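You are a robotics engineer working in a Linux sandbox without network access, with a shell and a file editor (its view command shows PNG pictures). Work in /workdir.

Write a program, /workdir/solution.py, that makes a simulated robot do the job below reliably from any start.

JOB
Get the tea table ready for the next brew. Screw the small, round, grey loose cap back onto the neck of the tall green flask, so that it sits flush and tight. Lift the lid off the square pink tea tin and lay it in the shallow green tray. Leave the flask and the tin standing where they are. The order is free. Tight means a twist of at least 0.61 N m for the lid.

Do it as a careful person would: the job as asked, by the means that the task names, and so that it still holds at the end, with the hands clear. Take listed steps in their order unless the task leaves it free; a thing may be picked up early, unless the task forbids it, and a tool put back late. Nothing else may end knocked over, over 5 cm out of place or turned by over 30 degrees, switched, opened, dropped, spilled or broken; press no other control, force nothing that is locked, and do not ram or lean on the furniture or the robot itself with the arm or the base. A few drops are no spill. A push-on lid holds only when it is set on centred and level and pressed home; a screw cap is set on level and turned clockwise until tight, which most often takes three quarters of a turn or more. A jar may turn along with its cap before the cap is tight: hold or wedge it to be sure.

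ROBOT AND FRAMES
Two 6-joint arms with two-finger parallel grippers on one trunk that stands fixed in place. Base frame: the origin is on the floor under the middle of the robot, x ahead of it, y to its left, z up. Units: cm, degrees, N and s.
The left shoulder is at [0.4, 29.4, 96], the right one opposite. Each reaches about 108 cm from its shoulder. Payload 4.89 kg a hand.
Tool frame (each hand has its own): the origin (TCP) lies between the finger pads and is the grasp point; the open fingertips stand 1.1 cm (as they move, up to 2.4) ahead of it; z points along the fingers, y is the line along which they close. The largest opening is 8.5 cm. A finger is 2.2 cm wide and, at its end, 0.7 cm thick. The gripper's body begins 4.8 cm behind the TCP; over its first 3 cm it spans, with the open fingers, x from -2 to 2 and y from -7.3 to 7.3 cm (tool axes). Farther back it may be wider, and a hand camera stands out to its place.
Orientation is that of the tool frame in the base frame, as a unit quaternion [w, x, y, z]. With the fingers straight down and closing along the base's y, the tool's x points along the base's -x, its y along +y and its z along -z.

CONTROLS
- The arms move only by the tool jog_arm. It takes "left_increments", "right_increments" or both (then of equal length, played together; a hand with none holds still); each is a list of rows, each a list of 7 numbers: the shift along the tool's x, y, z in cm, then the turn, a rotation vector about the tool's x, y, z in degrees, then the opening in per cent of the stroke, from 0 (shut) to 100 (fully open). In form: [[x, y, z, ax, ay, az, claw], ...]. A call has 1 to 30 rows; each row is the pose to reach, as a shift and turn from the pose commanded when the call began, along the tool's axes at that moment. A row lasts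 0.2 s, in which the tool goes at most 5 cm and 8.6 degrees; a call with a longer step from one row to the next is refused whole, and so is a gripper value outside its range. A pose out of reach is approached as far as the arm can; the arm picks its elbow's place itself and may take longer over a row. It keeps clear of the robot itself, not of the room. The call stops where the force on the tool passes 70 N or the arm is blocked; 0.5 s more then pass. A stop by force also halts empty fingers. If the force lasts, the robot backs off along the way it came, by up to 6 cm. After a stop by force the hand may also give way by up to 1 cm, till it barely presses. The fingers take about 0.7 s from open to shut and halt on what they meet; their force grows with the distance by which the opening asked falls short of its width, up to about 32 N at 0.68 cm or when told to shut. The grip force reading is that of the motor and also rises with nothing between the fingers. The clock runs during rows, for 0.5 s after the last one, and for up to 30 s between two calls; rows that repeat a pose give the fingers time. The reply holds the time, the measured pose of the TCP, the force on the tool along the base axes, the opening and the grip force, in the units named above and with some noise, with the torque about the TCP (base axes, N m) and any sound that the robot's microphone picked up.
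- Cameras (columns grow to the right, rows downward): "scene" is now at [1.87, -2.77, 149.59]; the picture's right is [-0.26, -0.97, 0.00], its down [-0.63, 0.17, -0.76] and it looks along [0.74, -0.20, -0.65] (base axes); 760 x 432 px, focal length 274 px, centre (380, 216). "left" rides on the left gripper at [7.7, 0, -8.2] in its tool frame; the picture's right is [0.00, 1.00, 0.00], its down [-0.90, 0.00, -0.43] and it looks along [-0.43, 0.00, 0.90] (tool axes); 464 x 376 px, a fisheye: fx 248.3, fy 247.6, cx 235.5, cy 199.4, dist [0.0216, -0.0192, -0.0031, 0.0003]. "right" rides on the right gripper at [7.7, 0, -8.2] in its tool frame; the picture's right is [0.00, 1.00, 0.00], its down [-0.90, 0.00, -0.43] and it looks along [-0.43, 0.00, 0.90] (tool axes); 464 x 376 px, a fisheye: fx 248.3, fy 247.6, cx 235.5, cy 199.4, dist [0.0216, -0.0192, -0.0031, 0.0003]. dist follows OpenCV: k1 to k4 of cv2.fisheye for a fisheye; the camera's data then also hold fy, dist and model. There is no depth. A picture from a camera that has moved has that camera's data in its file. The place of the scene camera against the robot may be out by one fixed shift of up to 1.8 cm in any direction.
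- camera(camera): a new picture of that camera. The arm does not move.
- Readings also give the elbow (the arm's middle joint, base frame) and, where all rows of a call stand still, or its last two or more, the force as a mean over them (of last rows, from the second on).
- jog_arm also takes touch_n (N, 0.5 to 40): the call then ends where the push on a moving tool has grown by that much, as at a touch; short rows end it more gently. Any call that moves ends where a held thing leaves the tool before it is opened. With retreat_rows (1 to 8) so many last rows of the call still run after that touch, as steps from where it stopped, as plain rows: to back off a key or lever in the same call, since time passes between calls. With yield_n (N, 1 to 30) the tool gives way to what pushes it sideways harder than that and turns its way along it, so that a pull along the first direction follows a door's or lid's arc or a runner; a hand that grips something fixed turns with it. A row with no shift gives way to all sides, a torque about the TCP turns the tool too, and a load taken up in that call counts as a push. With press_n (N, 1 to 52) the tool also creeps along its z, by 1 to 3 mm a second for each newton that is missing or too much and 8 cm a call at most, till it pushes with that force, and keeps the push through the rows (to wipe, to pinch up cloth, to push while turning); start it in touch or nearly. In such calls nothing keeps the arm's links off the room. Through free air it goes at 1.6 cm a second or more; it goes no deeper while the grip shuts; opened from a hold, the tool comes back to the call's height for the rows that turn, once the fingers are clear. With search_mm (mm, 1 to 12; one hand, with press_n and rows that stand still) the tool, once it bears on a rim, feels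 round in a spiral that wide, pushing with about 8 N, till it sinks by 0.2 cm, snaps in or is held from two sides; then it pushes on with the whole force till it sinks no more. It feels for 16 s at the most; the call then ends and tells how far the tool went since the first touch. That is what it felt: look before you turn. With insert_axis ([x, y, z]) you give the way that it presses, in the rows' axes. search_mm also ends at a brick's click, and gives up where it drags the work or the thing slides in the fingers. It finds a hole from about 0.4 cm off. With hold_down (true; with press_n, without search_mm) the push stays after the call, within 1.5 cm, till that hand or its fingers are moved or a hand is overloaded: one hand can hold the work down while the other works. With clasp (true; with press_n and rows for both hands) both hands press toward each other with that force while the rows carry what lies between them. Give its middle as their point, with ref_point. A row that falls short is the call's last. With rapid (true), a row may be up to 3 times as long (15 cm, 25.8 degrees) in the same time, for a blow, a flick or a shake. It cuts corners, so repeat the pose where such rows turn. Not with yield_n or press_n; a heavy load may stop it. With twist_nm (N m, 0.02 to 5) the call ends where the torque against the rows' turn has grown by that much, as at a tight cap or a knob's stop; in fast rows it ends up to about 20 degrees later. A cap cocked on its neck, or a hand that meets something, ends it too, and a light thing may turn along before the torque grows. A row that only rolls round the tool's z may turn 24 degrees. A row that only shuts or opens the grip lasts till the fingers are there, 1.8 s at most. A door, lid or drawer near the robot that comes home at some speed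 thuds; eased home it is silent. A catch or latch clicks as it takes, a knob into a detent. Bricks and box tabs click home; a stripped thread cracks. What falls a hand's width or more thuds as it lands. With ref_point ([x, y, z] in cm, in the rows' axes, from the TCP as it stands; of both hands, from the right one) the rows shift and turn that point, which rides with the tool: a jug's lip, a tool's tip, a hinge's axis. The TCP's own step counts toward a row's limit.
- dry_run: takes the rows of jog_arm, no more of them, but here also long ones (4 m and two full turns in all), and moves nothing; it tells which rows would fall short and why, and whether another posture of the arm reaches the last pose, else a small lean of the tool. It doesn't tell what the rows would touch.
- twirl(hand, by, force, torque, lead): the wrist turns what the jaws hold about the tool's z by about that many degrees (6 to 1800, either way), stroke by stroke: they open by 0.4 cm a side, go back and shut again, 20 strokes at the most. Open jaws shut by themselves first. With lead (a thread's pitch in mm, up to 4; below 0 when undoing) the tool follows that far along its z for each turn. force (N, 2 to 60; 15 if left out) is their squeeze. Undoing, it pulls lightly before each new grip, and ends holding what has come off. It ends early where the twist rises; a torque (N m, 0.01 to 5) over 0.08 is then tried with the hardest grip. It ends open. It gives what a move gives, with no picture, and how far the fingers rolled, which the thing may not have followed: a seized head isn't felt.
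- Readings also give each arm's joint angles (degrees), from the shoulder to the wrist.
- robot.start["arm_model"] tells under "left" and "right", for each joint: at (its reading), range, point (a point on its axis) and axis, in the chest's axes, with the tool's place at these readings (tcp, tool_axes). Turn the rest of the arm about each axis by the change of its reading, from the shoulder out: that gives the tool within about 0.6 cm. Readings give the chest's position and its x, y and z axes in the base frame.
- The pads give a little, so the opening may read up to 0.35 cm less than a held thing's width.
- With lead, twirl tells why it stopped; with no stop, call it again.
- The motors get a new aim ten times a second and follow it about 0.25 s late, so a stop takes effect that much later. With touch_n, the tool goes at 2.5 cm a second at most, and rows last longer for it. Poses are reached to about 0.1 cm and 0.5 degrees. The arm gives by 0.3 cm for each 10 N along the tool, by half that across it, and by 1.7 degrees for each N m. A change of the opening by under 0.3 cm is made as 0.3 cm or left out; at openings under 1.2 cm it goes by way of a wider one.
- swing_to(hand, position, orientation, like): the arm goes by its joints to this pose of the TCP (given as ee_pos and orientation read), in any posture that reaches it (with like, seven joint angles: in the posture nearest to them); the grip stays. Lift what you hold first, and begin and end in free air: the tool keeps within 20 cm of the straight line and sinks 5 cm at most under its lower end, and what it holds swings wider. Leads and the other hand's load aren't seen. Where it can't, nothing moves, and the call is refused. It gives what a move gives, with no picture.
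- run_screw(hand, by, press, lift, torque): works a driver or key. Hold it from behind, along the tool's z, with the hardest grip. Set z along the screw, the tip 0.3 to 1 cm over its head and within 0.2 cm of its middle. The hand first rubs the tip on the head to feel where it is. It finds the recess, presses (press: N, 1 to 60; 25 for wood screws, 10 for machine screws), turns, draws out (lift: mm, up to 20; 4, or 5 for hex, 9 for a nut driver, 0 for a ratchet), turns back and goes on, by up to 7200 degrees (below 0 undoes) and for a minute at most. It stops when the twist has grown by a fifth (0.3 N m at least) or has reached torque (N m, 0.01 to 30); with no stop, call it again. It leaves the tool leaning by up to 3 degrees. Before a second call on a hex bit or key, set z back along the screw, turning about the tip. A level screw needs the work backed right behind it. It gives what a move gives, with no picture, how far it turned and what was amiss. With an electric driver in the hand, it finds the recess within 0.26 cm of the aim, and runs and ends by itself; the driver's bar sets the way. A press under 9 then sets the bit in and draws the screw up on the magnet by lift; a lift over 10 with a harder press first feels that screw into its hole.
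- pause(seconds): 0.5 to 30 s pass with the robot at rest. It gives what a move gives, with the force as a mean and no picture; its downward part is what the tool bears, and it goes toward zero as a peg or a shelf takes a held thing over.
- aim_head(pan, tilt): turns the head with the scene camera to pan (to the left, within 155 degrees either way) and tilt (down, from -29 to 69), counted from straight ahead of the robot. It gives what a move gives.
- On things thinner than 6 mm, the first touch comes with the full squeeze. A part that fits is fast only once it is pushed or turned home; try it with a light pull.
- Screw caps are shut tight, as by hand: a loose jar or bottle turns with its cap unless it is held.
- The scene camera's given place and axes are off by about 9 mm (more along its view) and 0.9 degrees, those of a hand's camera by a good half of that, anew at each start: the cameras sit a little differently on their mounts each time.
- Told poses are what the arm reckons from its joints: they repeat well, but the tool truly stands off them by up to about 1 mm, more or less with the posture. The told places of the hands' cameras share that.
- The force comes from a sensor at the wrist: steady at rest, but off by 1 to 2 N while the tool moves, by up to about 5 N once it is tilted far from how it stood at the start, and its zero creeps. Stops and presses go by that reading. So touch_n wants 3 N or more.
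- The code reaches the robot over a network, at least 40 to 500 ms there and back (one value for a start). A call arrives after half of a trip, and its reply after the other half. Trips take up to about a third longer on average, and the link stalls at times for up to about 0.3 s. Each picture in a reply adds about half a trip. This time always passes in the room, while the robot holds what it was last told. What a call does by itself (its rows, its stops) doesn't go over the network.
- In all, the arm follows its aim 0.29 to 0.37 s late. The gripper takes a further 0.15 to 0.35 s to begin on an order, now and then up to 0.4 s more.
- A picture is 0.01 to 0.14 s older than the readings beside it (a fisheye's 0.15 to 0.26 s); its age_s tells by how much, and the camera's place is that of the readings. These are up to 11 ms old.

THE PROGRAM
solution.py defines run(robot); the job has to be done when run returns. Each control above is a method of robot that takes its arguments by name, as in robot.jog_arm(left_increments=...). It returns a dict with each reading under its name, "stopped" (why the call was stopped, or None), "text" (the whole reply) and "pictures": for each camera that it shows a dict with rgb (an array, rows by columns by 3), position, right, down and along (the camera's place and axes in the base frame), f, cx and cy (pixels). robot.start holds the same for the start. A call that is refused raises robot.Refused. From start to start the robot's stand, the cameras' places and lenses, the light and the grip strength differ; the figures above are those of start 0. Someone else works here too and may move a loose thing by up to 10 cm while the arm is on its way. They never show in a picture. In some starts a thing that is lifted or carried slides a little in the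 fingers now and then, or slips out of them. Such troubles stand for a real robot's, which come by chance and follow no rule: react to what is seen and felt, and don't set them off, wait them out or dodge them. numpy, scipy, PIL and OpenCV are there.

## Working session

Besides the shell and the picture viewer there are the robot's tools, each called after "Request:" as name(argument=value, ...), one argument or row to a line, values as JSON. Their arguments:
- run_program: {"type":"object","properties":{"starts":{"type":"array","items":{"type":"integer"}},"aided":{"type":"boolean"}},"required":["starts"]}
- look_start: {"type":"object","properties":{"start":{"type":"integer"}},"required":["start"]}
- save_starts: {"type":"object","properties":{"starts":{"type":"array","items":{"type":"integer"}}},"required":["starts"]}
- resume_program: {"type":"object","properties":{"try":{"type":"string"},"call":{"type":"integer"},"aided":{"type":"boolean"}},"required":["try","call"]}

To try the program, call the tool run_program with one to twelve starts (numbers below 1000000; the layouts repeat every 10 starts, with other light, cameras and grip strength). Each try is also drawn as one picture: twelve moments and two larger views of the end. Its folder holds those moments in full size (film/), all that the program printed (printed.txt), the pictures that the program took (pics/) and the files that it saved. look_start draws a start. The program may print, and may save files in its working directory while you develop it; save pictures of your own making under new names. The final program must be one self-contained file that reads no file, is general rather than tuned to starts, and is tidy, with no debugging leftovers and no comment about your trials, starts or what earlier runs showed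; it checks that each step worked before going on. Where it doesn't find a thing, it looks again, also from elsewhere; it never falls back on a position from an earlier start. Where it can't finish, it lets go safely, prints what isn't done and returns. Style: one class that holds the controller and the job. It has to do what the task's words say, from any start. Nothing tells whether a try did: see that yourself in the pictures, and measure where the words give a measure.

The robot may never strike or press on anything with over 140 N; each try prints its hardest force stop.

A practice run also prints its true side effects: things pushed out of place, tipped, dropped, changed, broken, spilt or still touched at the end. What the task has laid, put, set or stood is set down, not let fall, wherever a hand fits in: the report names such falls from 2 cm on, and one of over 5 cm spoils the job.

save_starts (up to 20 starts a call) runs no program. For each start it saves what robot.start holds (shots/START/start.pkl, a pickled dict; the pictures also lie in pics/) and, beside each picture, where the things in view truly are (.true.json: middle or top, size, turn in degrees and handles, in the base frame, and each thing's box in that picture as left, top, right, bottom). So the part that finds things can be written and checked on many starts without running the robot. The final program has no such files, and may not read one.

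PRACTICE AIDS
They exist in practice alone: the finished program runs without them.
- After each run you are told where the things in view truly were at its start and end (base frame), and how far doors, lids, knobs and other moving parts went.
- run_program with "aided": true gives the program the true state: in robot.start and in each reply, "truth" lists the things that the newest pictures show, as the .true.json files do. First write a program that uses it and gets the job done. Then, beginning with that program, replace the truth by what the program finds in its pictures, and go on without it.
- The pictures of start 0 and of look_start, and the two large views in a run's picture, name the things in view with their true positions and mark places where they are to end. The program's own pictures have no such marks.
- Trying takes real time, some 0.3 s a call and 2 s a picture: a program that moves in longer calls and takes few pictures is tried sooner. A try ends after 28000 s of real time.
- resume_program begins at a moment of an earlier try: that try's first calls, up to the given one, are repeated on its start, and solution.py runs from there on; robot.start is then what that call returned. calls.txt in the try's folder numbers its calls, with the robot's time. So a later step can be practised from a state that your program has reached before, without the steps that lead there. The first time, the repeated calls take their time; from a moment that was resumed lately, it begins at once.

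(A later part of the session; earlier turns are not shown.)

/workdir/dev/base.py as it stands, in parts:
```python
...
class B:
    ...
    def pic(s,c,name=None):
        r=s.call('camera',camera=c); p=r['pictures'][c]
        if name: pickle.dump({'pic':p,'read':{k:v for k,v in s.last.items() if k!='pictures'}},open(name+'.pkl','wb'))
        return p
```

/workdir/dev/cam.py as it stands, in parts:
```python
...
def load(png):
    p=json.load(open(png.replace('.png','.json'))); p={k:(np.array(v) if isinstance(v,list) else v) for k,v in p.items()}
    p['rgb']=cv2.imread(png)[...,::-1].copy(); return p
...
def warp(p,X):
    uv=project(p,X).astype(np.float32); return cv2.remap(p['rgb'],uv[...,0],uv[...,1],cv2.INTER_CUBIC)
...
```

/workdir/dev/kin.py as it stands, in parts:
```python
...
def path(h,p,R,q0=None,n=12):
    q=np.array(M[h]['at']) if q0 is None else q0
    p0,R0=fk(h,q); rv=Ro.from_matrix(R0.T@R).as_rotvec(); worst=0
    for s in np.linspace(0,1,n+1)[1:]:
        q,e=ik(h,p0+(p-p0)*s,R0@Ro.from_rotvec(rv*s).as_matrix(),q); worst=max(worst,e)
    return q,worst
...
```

View /workdir/m.png

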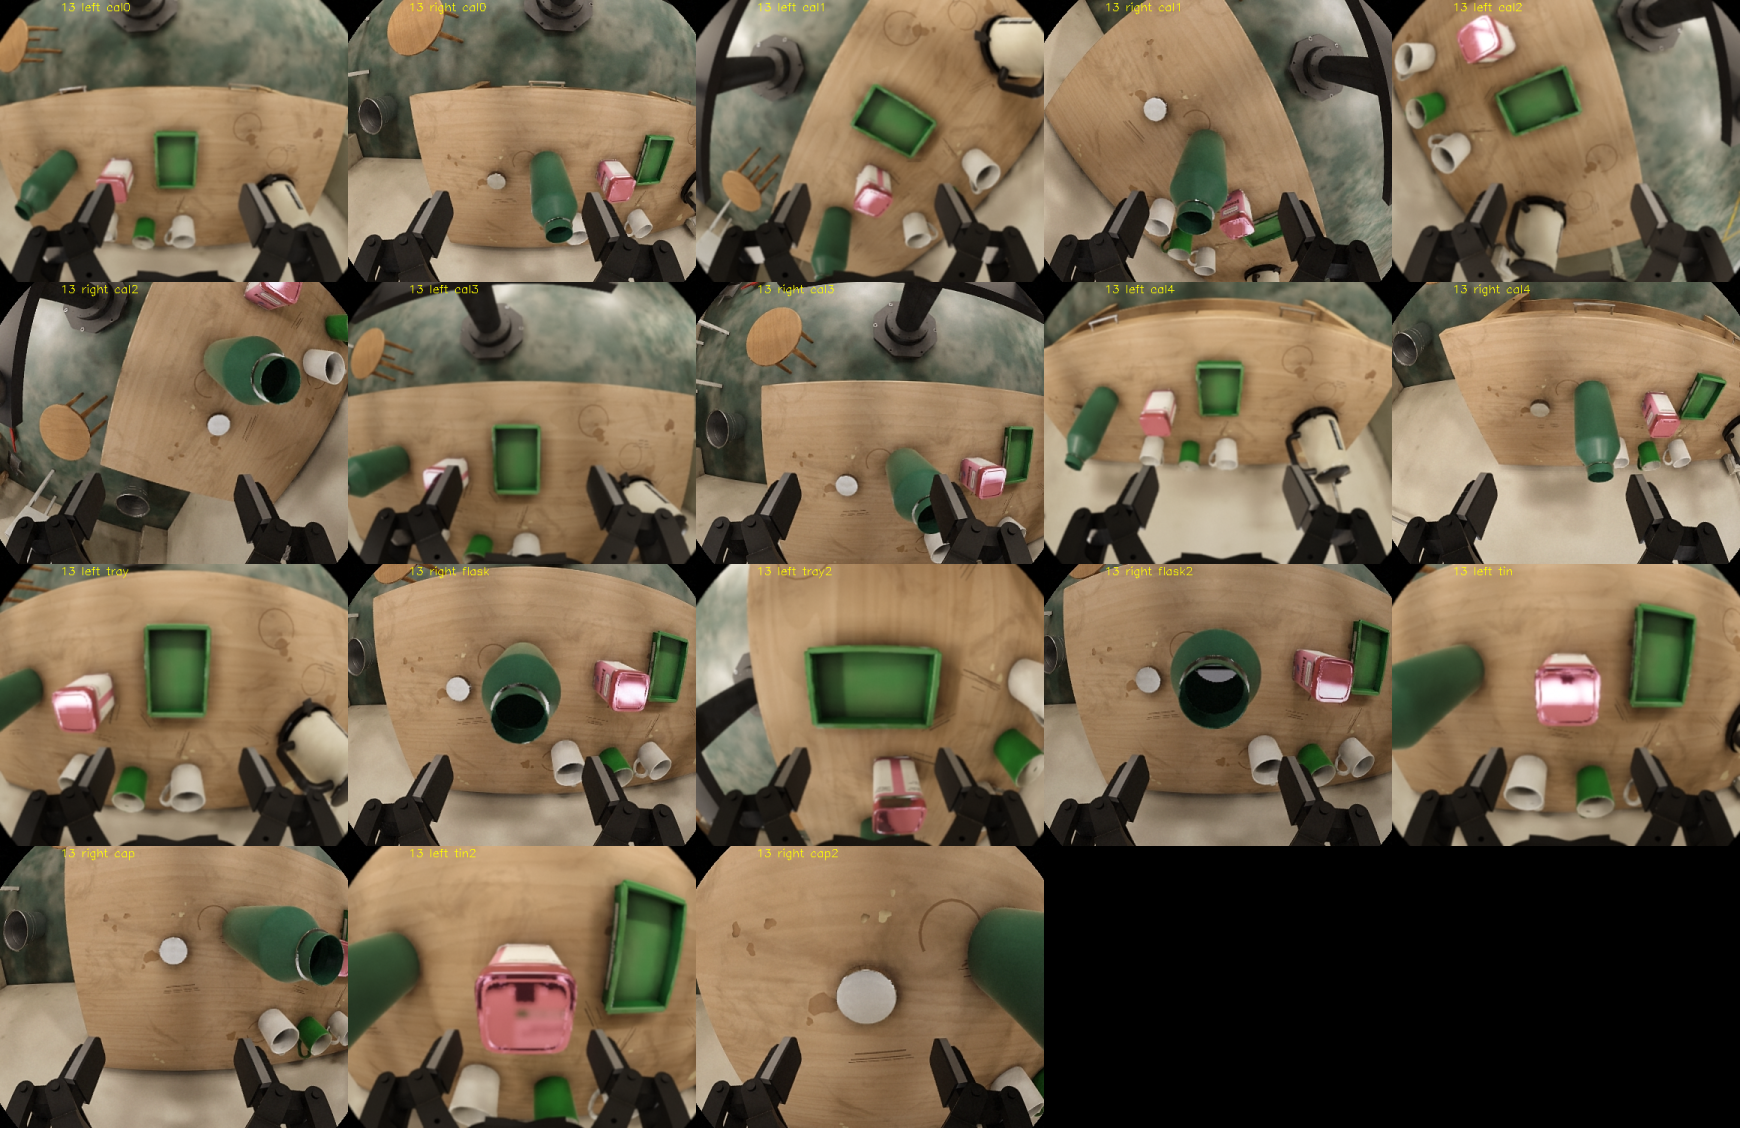

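```bash
cd /workdir; cat > dev/col.py <<'E'
import sys,pickle; sys.path.insert(0,'dev')
from cam import *
np.set_printoptions(precision=2,suppress=True,linewidth=200)
def ch(p,P,r):
    g=np.linspace(-r,r,9); a,b=np.meshgrid(g,g); c=warp(p,np.array(P)+np.stack([a,b,0*a],-1)).reshape(-1,3).astype(float)+4
    return '%5.2f %5.2f %3d'%(np.median(np.log(c[:,0]/c[:,1])),np.median(np.log(c[:,2]/c[:,1])),np.median(c[:,1]))
print('wood | cap(cal4) | cap(cap2) | flask | floor || woodL | tray | lid(cal4) | lid(tin) || scene wood | cap')
for s in (1,2,3,4,5,6,7,8,9,13):
    L={(e['cam'][0]+e['tag']):e for e in pickle.load(open(f'runs/011_start{s}/log.pkl','rb'))}
    F=np.array([t for t in L['rflask']['truth'] if t['name']=='tea flask'][0]['centre'][:2]); T=F+[2,20]; C=F+[5,-15]; Y=F+[-2,37]
    P=lambda k:L[k]['pic']
    print(s,' | '.join([ch(P('rcal4'),[*(F-[10,10]),80],5),ch(P('rcal4'),[*C,81.8],1),ch(P('rcap2'),[*C,81.8],1),ch(P('rcal4'),[*F,95],2),ch(P('rcal0'),[35,-20,0],10),ch(P('lcal4'),[*(T-[12,0]),80],5),ch(P('lcal4'),[*Y,80],3),ch(P('lcal4'),[*T,91.6],2),ch(P('ltin'),[*T,91.6],2)]))
E
python3 dev/col.py
```

```text
wood | cap(cal4) | cap(cap2) | flask | floor || woodL | tray | lid(cal4) | lid(tin) || scene wood | cap
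1  0.22 -0.29 130 |  0.11 -0.17 130 |  0.06 -0.05 154 | -0.44 -0.29  98 | -0.05 -0.21  65 |  0.24 -0.30 133 | -0.37 -0.59 106 |  0.63  0.00  99 |  0.15  0.03 211
2  0.16 -0.25 193 |  0.07 -0.18 180 | -0.00 -0.01 219 | -0.36 -0.20 162 | -0.11 -0.18 116 |  0.21 -0.28 140 | -0.38 -0.56 122 |  0.52 -0.02 112 |  0.09  0.01 236
3  0.26 -0.36 110 |  0.12 -0.21 124 |  0.08 -0.11 165 | -0.41 -0.34  90 | -0.04 -0.24  73 |  0.26 -0.31 127 | -0.33 -0.63  99 |  0.61 -0.02  93 |  0.15  0.00 211
4  0.21 -0.34 142 |  0.10 -0.23 140 |  0.06 -0.14 170 | -0.35 -0.32 111 | -0.04 -0.27  86 |  0.21 -0.30 130 | -0.35 -0.59 107 |  0.57 -0.02  96 |  0.08  0.02 211
5  0.28 -0.33 145 |  0.17 -0.22 147 |  0.10 -0.08 199 | -0.35 -0.34 113 |  0.01 -0.27  90 |  0.21 -0.29 137 | -0.33 -0.57 114 |  0.54 -0.01 108 |  0.11  0.05 213
6  0.25 -0.36 112 |  0.12 -0.21 126 |  0.07 -0.11 165 | -0.33 -0.32  97 | -0.05 -0.27  68 |  0.21 -0.30 146 | -0.36 -0.61 116 |  0.58 -0.02 104 |  0.16  0.02 219
7  0.22 -0.34 145 |  0.10 -0.20 155 |  0.06 -0.11 185 | -0.43 -0.36 112 | -0.04 -0.26  99 |  0.21 -0.32 152 | -0.37 -0.60 127 |  0.56 -0.04 114 |  0.13  0.02 223
8  0.23 -0.27 162 |  0.14 -0.19 161 |  0.07 -0.05 195 | -0.39 -0.29 130 | -0.02 -0.24  89 |  0.21 -0.28 172 | -0.31 -0.55 145 |  0.49 -0.03 150 |  0.03  0.00 250
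9  0.27 -0.41 113 |  0.14 -0.27 119 |  0.08 -0.16 159 | -0.47 -0.43  84 | -0.08 -0.28  67 |  0.17 -0.30 147 | -0.44 -0.62 109 |  0.58 -0.01 101 |  0.14  0.04 220
13  0.22 -0.30 135 |  0.10 -0.18 146 |  0.05 -0.07 167 | -0.47 -0.33 102 | -0.09 -0.21  86 |  0.19 -0.28 163 | -0.41 -0.62 125 |  0.57 -0.01 113 |  0.14  0.02 224
```

```bash
cd /workdir; cat > dev/vis.py <<'E'
import itertools
import cv2, numpy as np
from scipy.optimize import least_squares
from scipy.spatial.transform import Rotation

WOOD = (0.22, -0.31)

class Vis:
    def __init__(self):
        self.mount = {c: np.zeros(6) for c in ('left', 'right', 'scene')}
        self.table = None

    def make_view(self, camera, pic):
        view = dict(pic, camera=camera)
        rgb = cv2.GaussianBlur(pic['rgb'].astype(np.float32), (0, 0), 0.7)
        logs = np.log(rgb + 4)
        tint = np.dstack([logs[..., 0] - logs[..., 1], logs[..., 2] - logs[..., 1]])
        wood = np.array(WOOD)
        for tolerance in (0.15, 0.08):
            like = (np.linalg.norm(tint - wood, axis=2) < tolerance) & (rgb[..., 1] > 50) & (tint[..., 0] > 0.14)
            if like.sum() > 500:
                wood = np.median(tint[like], axis=0)
        view['red'], view['blue'] = (tint - wood).astype(np.float32).transpose(2, 0, 1).copy()
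        view['light'] = np.log(rgb.mean(axis=2) + 4)
        view['dark'] = (rgb.max(axis=2) < 55) 
        return view

    def placed(self, view, mount=None):
        mount = self.mount[view['camera']] if mount is None else mount
        axes = np.array([view['right'], view['down'], view['along']]).T
        return view['position'] + axes @ mount[:3], axes @ Rotation.from_rotvec(mount[3:], degrees=True).as_matrix()

    def sample(self, view, image, points, outside=np.nan):
        eye, axes = self.placed(view)
        x, y, z = np.moveaxis((points - eye) @ axes, -1, 0)
        if view.get('model') == 'fisheye':
            radius = np.hypot(x, y) + 1e-9
            angle = np.arctan2(radius, z)
            scale = angle * np.polyval([*view['dist'][::-1], 1], angle ** 2) / radius
            scale[angle > 1.0] = 1e3
        else:
            scale = 1 / np.maximum(z, 1e-3)
        u = view['cx'] + view['f'] * x * scale
        v = view['cy'] + view.get('fy', view['f']) * y * scale
        return cv2.remap(image, u.astype(np.float32), v.astype(np.float32), cv2.INTER_LINEAR, borderValue=outside)

    @staticmethod
    def grid(centre, half, step, z):
        ticks = np.arange(-half, half + step / 2, step)
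        x, y = np.meshgrid(centre[0] + ticks, centre[1] + ticks, indexing='ij')
        return np.dstack([x, y, np.full_like(x, z)])

    def grain(self, view, points):
        wood = ((np.abs(view['red']) < 0.13) & (np.abs(view['blue'] + 0.08) < 0.17) & ~view['dark']).astype(np.float32)
        mask = self.sample(view, wood, points, 0) > 0.99
        light = self.sample(view, view['light'], points, 0)
        weight = mask.astype(np.float32)
        fine, broad = (cv2.GaussianBlur(light * weight, (0, 0), s) / (cv2.GaussianBlur(weight, (0, 0), s) + 1e-4) for s in (1.0, 4.0))
        return (fine - broad) * weight, mask

    def table_height(self, views, centre):
        heights = np.arange(60., 100., 1.)
        scores = []
        for z in heights:
            maps = [self.grain(v, self.grid(centre, 40, 0.6, z)) for v in views]
            score = 0
            for (a, ma), (b, mb) in itertools.combinations(maps, 2):
                both = ma & mb
                a, b = np.clip(a[both], -.03, .03), np.clip(b[both], -.03, .03)
                score += a @ b / (np.sqrt((a @ a) * (b @ b)) + 0.05)
            scores.append(score)
        self.scores = np.array(scores)
        return heights[np.argmax(scores)]

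    def calibrate(self, views, centre):
        camera, step, half = views[0]['camera'], 0.2, 9
        table = self.table
        for reach in (10, 3):
            points = self.grid(centre, 42, step, table)
            maps = [self.grain(v, points) for v in views]
            margin = half + reach
            inner = [cv2.erode(m.astype(np.uint8), np.ones((2 * half + 3,) * 2), borderValue=0) for _, m in maps]
            pairs = []
            for i, j in itertools.combinations(range(len(views)), 2):
                both = inner[i] & inner[j]
                both[:margin] = both[-margin:] = both[:, :margin] = both[:, -margin:] = 0
                corners = cv2.goodFeaturesToTrack(maps[i][0], 70, 0.002, 10, mask=both, blockSize=11)
                here, there = [], []
                for c, r in ([] if corners is None else corners[:, 0].astype(int)):
                    fit = cv2.matchTemplate(maps[j][0][r - margin:r + margin + 1, c - margin:c + margin + 1],
                                            maps[i][0][r - half:r + half + 1, c - half:c + half + 1], cv2.TM_CCOEFF_NORMED)
                    a, b = np.unravel_index(fit.argmax(), fit.shape)
                    if fit[a, b] > 0.7 and 0 < min(a, b) and max(a, b) < 2 * reach:
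                        near = fit[a - 1:a + 2, b - 1:b + 2].astype(float)
                        slope = np.array([near[2, 1] - near[0, 1], near[1, 2] - near[1, 0]]) / 2
                        cross = (near[2, 2] + near[0, 0] - near[0, 2] - near[2, 0]) / 4
                        bend = np.array([[near[0, 1] + near[2, 1] - 2 * near[1, 1], cross], [cross, near[1, 0] + near[1, 2] - 2 * near[1, 1]]])
                        if np.linalg.eigvalsh(-bend)[0] > 0.02:
                            shift = (np.array([a, b]) - reach - np.linalg.solve(bend, slope)) * step
                            here.append(points[r, c]); there.append(points[r, c] + [*shift, 0])
                if here:
                    pairs.append([(k, (np.array(p) - self.placed(views[k])[0]) @ self.placed(views[k])[1]) for k, p in ((i, here), (j, there))])

            def gaps(x):
                places = [self.placed(v, x[:6]) for v in views]
                out = [x[:6] * 0.1]
                for pair in pairs:
                    hits = []
                    for k, rays in pair:
                        eye, axes = places[k]
                        rays = rays @ axes.T
                        hits.append(eye[:2] + rays[:, :2] * (x[6] - eye[2]) / rays[:, 2:])
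                    out.append((hits[0] - hits[1]).ravel())
                return np.concatenate(out)
            x = np.r_[self.mount[camera], table]
            for scale in (0.4, 0.1):
                result = least_squares(gaps, x, loss='cauchy', f_scale=scale); x = result.x
            self.mount[camera], table = x[:6], x[6]
        r = np.abs(result.fun[6:])
        return table, len(r) // 2, np.median(r), (r < 0.15).mean()
E
cat > dev/t_cal.py <<'E'
import sys,pickle,time; sys.path.insert(0,'dev')
from vis import *
np.set_printoptions(precision=2,suppress=True,linewidth=200)
out={}
for s in (1,2,3,4,5,6,7,8,9,13):
    log=pickle.load(open(f'runs/011_start{s}/log.pkl','rb'))
    V=Vis()
    for c,y in(('left',24),('right',-24)):
        t=time.time()
        vs=[V.make_view(c,e['pic']) for e in log if e['cam']==c and e['tag'].startswith('cal')]
        V.table=V.table_height(vs,(75,y)); t1=time.time()-t
        sc=V.scores; far=np.abs(np.arange(60,100)-V.table)>4
        r=V.calibrate(vs,(75,y))
        print(s,c,V.table,'%.1f/%.1f'%(sc.max(),sc[far].max()),np.array(r),V.mount[c],'%.1f %.1fs'%(t1,time.time()-t))
        out[s,c]=(V.mount[c].copy(),r[0])
pickle.dump(out,open('dev/cal.pkl','wb'))
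E
python3 dev/t_cal.py
```

```text
1 left 80.0 7.3/4.4 [ 79.97 641.     0.03   0.95] [-0.19  0.28 -1.08 -0.36 -0.31  0.06] 0.7 1.2s
1 right 80.0 7.5/4.5 [ 80.04 632.     0.03   0.97] [-0.3   0.4   0.28  0.12  0.27 -0.76] 0.7 1.2s
2 left 80.0 6.6/3.8 [ 80.05 583.     0.05   0.88] [0.36 0.11 0.38 0.14 0.23 0.54] 0.6 1.2s
2 right 79.0 6.3/3.9 [ 79.99 622.     0.03   0.96] [-0.02  0.67 -1.34 -0.28  0.36 -0.02] 0.6 1.1s
3 left 79.0 7.6/4.2 [ 79.9  445.     0.06   0.86] [ 0.22  0.18 -0.27 -0.28 -0.12  0.15] 0.6 1.2s
3 right 79.0 7.6/3.8 [ 79.9  608.     0.04   0.94] [ 0.12 -0.09  0.8  -0.3   0.12 -0.15] 0.7 1.4s
4 left 81.0 7.0/3.9 [ 80.02 655.     0.03   0.94] [ 0.48 -0.74  0.1  -0.37  0.29 -0.31] 1.0 1.6s
4 right 81.0 6.3/3.9 [ 79.73 570.     0.04   0.92] [ 0.69 -0.47 -0.73 -0.51  0.05  0.2 ] 0.7 1.2s
5 left 81.0 7.1/3.8 [ 79.99 589.     0.05   0.89] [-0.72  0.14 -0.05  0.42  0.24 -0.2 ] 0.8 1.4s
5 right 79.0 7.1/4.0 [ 79.9  606.     0.04   0.94] [ 0.17  0.01  0.31 -0.37 -0.08 -0.09] 0.9 1.5s
6 left 81.0 7.6/4.1 [ 79.96 610.     0.05   0.89] [ 0.24  0.14 -0.2   0.45 -0.43 -0.15] 0.9 1.6s
6 right 81.0 7.0/3.8 [ 80.06 568.     0.04   0.93] [ 0.06  0.33 -1.74 -0.03  0.04  0.58] 1.0 1.7s
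7 left 78.0 7.0/4.5 [ 79.98 647.     0.03   0.94] [-0.51  0.58  0.27 -0.3   0.53  0.26] 0.7 1.4s
7 right 82.0 5.3/3.4 [ 79.96 627.     0.02   0.98] [ 0.81 -0.06 -1.07  0.29  0.43  0.32] 0.7 1.2s
8 left 78.0 6.2/4.2 [ 79.89 594.     0.05   0.89] [-0.14  0.51 -0.12 -0.45  0.09  0.54] 0.8 1.5s
8 right 81.0 6.1/3.6 [ 79.87 554.     0.05   0.91] [-0.07 -0.18 -0.87 -0.12  0.39  0.48] 1.1 1.8s
9 left 81.0 7.4/3.9 [ 79.91 631.     0.04   0.92] [-0.57 -0.17 -0.19  0.14  0.09 -0.07] 0.7 1.2s
9 right 81.0 6.8/3.7 [ 79.81 615.     0.04   0.94] [-0.1  -0.99 -0.05 -0.3  -0.16 -0.24] 0.7 1.3s
13 left 80.0 7.9/4.4 [ 80.01 621.     0.04   0.92] [ 0.02  0.04 -0.12 -0.1   0.23 -0.11] 0.7 1.2s
13 right 80.0 6.9/3.6 [ 79.76 619.     0.04   0.94] [ 0.58 -0.48  0.66 -0.28 -0.03 -0.13] 0.7 1.2s
```

```bash
cd /workdir; cat >> dev/vis.py <<'E'

    # Cross-sections: height over the table, half length, half width, corner radius.
    SHAPES = {
        'flask': [[(0, 5, 5, 5), (19.4, 5, 5, 5), (20.4, 4.65, 4.65, 4.65), (24, 2.55, 2.55, 2.55)], [(24, 2.55, 2.55, 2.55), (25.8, 2.55, 2.55, 2.55)]],
        'cap': [[(1.8, 2.87, 2.87, 2.87)]],
        'tin': [[(0, 3.5, 3.5, 1.1), (9.8, 3.5, 3.5, 1.1)], [(9.8, 3.65, 3.65, 1.3), (11.5, 3.65, 3.65, 1.3)]],
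        'lid': [[(0, 3.65, 3.65, 1.3), (1.7, 3.65, 3.65, 1.3)]],
        'tray': [[(0, 8.3, 5.3, 0.3), (3, 8.5, 5.5, 0.3)]],
    }

    @staticmethod
    def likeness(name, view):
        red, blue = view['red'], view['blue']
        if name == 'flask':
            like = np.minimum((-red - 0.33) / 0.15, (blue + 0.2) / 0.1)
        elif name == 'tray':
            like = np.minimum((-red - 0.28) / 0.15, (-blue - 0.05) / 0.12)
        elif name == 'cap':
            like = np.minimum((blue - red - 0.07) / 0.12, (0.26 - np.abs(red + blue)) / 0.1) * ~view['dark']
        else:
            like = (red + blue - 0.1) / 0.17
        return np.clip(like, 0, 1).astype(np.float32)

    @staticmethod
    def contrast(name, view):
        red, blue = view['red'], view['blue']
        if name in ('flask', 'tray'):
            return np.clip(-red / 0.55, -0.3, 1.2)
        if name == 'cap':
            return np.clip((blue - red) / 0.35, -0.3, 1.3)
        return np.clip(blue / 0.3, -0.3, 1.2)

    def search(self, name, views, centre, half, lift=0.0):
        step = 0.5
        sections = [s for part in self.SHAPES[name] for s in part]
        sections = sections if name == 'flask' else sections[-1:]
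        turns = {'tray': range(0, 180, 10), 'lid': range(0, 90, 10), 'tin': range(0, 90, 10)}.get(name, [0])
        maps = []
        for z, *_ in sections:
            points = self.grid(centre, half + 10, step, self.table + lift + z)
            maps.append(np.mean([self.sample(v, self.likeness(name, v), points, 0) for v in views], axis=0))
        offsets = self.grid((0, 0), 12, step, 0)
        best = (-1, None)
        for yaw in turns:
            local = np.abs(offsets @ Rotation.from_euler('z', yaw, degrees=True).as_matrix())
            score = 0
            for (_, length, width, corner), seen in zip(sections, maps):
                out = np.linalg.norm(np.maximum(local[..., :2] - [length - corner, width - corner], 0), axis=2) - corner
                inside, around = out < 0, (out > 0.4) & (out < 1.9)
                score = score + cv2.filter2D(seen, -1, inside / inside.sum() - around / around.sum(), borderType=cv2.BORDER_CONSTANT)
            score = score[20:-20, 20:-20] / len(sections)
            at = np.unravel_index(score.argmax(), score.shape)
            if score[at] > best[0]:
                best = (score[at], np.r_[points[20:-20, 20:-20][at][:2], yaw])
        return best[1], best[0]

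    def fit(self, name, view, guess, lift=0.0):
        parts = [np.array(p, float) for p in self.SHAPES[name]]
        eye = self.placed(view)[0]
        top = self.table + lift + parts[-1][-1, 0]
        image = self.contrast(name, view).astype(np.float32)
        angles = np.radians(np.arange(0, 360, 7.5) + 3.75)
        ring = np.c_[np.cos(angles), np.sin(angles)]

        def outlines(pose):
            turn = Rotation.from_euler('z', pose[2], degrees=True).as_matrix()[:2, :2]
            return [np.vstack([eye[:2] + (pose[:2] + (np.sign(ring) * [a - r, b - r] + ring * r) @ turn.T - eye[:2])
                               * (top - eye[2]) / (self.table + lift + z - eye[2]) for z, a, b, r in part]) for part in parts]

        pose = np.r_[guess, 0.]
        for reach in (1.0, 0.6, 0.35, 0.35):
            shapes = outlines(pose)
            orders = [cv2.convexHull(s.astype(np.float32), returnPoints=False)[:, 0] for s in shapes]
            first, second, share, start = [], [], [], 0
            for k, (shape, order) in enumerate(zip(shapes, orders)):
                loop = np.r_[order, order[0]]
                run = np.r_[0, np.cumsum(np.linalg.norm(np.diff(shape[loop], axis=0), axis=1))]
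                for d in np.arange(0.01, run[-1], 0.25):
                    i = np.searchsorted(run, d) - 1
                    t = (d - run[i]) / (run[i + 1] - run[i])
                    spot = shape[loop[i]] * (1 - t) + shape[loop[i + 1]] * t
                    if not any(cv2.pointPolygonTest(shapes[m][orders[m]].astype(np.float32), tuple(spot), True) > -0.05 for m in range(len(shapes)) if m != k):
                        first.append(start + loop[i]); second.append(start + loop[i + 1]); share.append([t])
                start += len(shape)
            share = np.array(share)

            def spots(pose):
                every = np.vstack(outlines(pose))
                return every[first] * (1 - share) + every[second] * share
            every = np.vstack(shapes)
            along = every[second] - every[first]
            normal = along[:, ::-1] * [1, -1] / np.linalg.norm(along, axis=1, keepdims=True)
            base = spots(pose)
            pixel = (eye[2] - top) / view['f']
            ticks = np.arange(-reach - 4 * pixel, reach + 4 * pixel, pixel / 2) + pose[3]
            flat = base[:, None] + normal[:, None] * ticks[:, None]
            profile = self.sample(view, image, np.dstack([flat, np.full(flat.shape[:2], top)]))
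            drop = np.nan_to_num(cv2.filter2D(profile, -1, np.array([[1, 2, 3, 3, 2, 0, -2, -3, -3, -2, -1]]) / 11.))[:, 5:-5]
            peak = np.clip(drop.argmax(axis=1), 1, drop.shape[1] - 2)
            rows = np.arange(len(drop))
            before, at, after = (drop[rows, peak + d] for d in (-1, 0, 1))
            good = (at > 0.15) & (at >= before) & (at >= after)
            if good.sum() < 12:
                return np.array(guess, float), 0.0
            found = ticks[5:-5][peak] + pixel / 4 * (before - after) / (before + after - 2 * at - 1e-6)

            def misses(p):
                return np.r_[(found - p[3] - np.sum((spots(p) - base) * normal, axis=1))[good], p[3] * 2, (p[2] - guess[2]) * 0.002]
            pose = least_squares(misses, pose, loss='cauchy', f_scale=max(reach / 5, pixel * 0.7)).x
        miss = misses(pose)[:-2]
        self.dbg = (base, normal, found, good, top, pose[3], miss)
        return pose[:3], float(np.sum(np.abs(miss + pose[3] / 2) < 0.08 + 1.2 * pixel) / len(good))
E
cat > dev/t_fit.py <<'E'
import sys,pickle,time; sys.path.insert(0,'dev')
from vis import *
np.set_printoptions(precision=2,suppress=True,linewidth=200,floatmode='fixed',sign=' ')
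cal=pickle.load(open('dev/cal.pkl','rb')); res={}; ims=[]
for s in (1,2,3,4,5,6,7,8,9,13):
    log=pickle.load(open(f'runs/011_start{s}/log.pkl','rb')); V=Vis()
    for c in('left','right'): V.mount[c]=cal[s,c][0]
    L={(e['cam'][0]+e['tag']):V.make_view(e['cam'],e['pic']) for e in log}
    F=np.array([t for t in log[-1]['truth'] if t['name']=='tea flask'][0]['centre'][:2]); P=dict(flask=F,tin=F+[2,20],cap=F+[5,-15],tray=F+[-2,37])
    V.table=(cal[s,'left'][1]+cal[s,'right'][1])/2
    for n in P:
        t=time.time(); c='r' if n in('flask','cap') else 'l'
        g,sc=V.search(n,[v for k,v in L.items() if k.startswith(c+'cal')],(75,0),50)
        res.setdefault((n,'survey'),[]).append([*(g[:2]-P[n]),g[2],sc,time.time()-t])
        V.table=cal[s,'right' if c=='r' else 'left'][1]
        for k in (c+n,c+n+'2',c+'cal4'):
            t=time.time(); g,sc=V.search(n,[L[k]],P[n]+[3,4],14); p,q=V.fit(n,L[k],g)
            res.setdefault((n,k),[]).append([*(p[:2]-P[n]),(p[2]+45)%90-45,sc,q,V.dbg[5],time.time()-t])
            if s in(13,9) and 'cal' not in k:
                base,normal,found,good,top,_,miss=V.dbg; h=11 if n=='tray' else 8; st=h/200
                im=V.sample(L[k],L[k]['rgb'],V.grid(P[n],h,st,top),0)[:400,:400].copy()
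                for b,nn,f,gg in zip(base,normal,found,good):
                    u=((b-P[n]+h)/st)[::-1]; cv2.circle(im,tuple(np.round(u).astype(int).tolist()),1,(0,255,255),-1)
                    if gg: u=((b+nn*f-P[n]+h)/st)[::-1]; cv2.circle(im,tuple(np.round(u).astype(int).tolist()),1,(255,255,0),-1)
                ims.append(im)
for k,v in res.items():
    v=np.array(v); print(k,'mean',v.mean(0),'\n      sd',v.std(0),'min',v.min(0)[3:5])
cv2.imwrite('m.png',np.vstack([np.hstack(ims[i:i+4]) for i in range(0,8,4)])[...,::-1])
E
python3 dev/t_fit.py
```

```text
('flask', 'survey') mean [ 0.75  0.40  0.00  0.41  0.21] 
      sd [ 0.25  0.20  0.00  0.04  0.04] min [ 0.36  0.15]
('flask', 'rflask') mean [-0.00  0.01  2.48  0.57  0.92  0.05  0.12] 
      sd [  0.07   0.09  26.17   0.02   0.02   0.03   0.03] min [ 0.53  0.90]
('flask', 'rflask2') mean [ 0.03  0.00  3.00  0.45  0.92 -0.06  0.16] 
      sd [  0.06   0.09  24.74   0.05   0.02   0.04   0.08] min [ 0.38  0.88]
('flask', 'rcal4') mean [-0.32 -0.13 11.51  0.47  0.75 -0.11  0.14] 
      sd [  0.20   0.15  24.41   0.03   0.06   0.05   0.04] min [ 0.43  0.63]
('tin', 'survey') mean [-0.30  0.25  0.00  0.63  0.10] 
      sd [ 0.24  0.25  0.00  0.06  0.02] min [ 0.54  0.08]
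('tin', 'ltin') mean [ 0.01  0.03 -0.34  0.77  0.96  0.19  0.07] 
      sd [ 0.09  0.11  0.25  0.05  0.04  0.03  0.02] min [ 0.64  0.86]
('tin', 'ltin2') mean [ 0.05  0.03 -0.46  0.98  0.96  0.15  0.07] 
      sd [ 0.10  0.11  0.24  0.01  0.04  0.04  0.02] min [ 0.96  0.83]
('tin', 'lcal4') mean [ 0.04 -0.05  0.93  0.74  0.90  0.16  0.08] 
      sd [ 0.13  0.12  1.78  0.03  0.05  0.04  0.02] min [ 0.70  0.80]
('cap', 'survey') mean [-0.10  0.00  0.00  0.96  0.04] 
      sd [ 0.20  0.00  0.00  0.02  0.01] min [ 0.93  0.03]
('cap', 'rcap') mean [-0.02  0.00  0.37  1.00  1.00  0.09  0.06] 
      sd [ 0.08  0.08  2.22  0.00  0.00  0.03  0.02] min [ 0.99  1.00]
('cap', 'rcap2') mean [-0.01  0.01 -0.11  0.99  1.00  0.02  0.04] 
      sd [ 0.06  0.08  2.32  0.01  0.00  0.02  0.01] min [ 0.98  1.00]
('cap', 'rcal4') mean [-0.11 -0.04  2.88  0.87  1.00  0.04  0.05] 
      sd [ 0.10  0.10  2.93  0.07  0.00  0.02  0.02] min [ 0.70  1.00]
('tray', 'survey') mean [-0.10 -0.05  0.00  0.88  0.17] 
      sd [ 0.20  0.15  0.00  0.03  0.03] min [ 0.84  0.14]
('tray', 'ltray') mean [-0.03 -0.03 -0.08  0.92  0.72  0.39  0.07] 
      sd [ 0.09  0.11  0.13  0.02  0.09  0.03  0.02] min [ 0.88  0.62]
('tray', 'ltray2') mean [ 0.02  0.03 -0.04  0.95  0.62  0.35  0.08] 
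      sd [ 0.09  0.11  0.12  0.02  0.16  0.04  0.02] min [ 0.91  0.37]
('tray', 'lcal4') mean [ 0.04 -0.10 -0.37  0.84  0.94  0.26  0.08] 
      sd [ 0.16  0.13  0.16  0.02  0.07  0.03  0.02] min [ 0.81  0.78]
```

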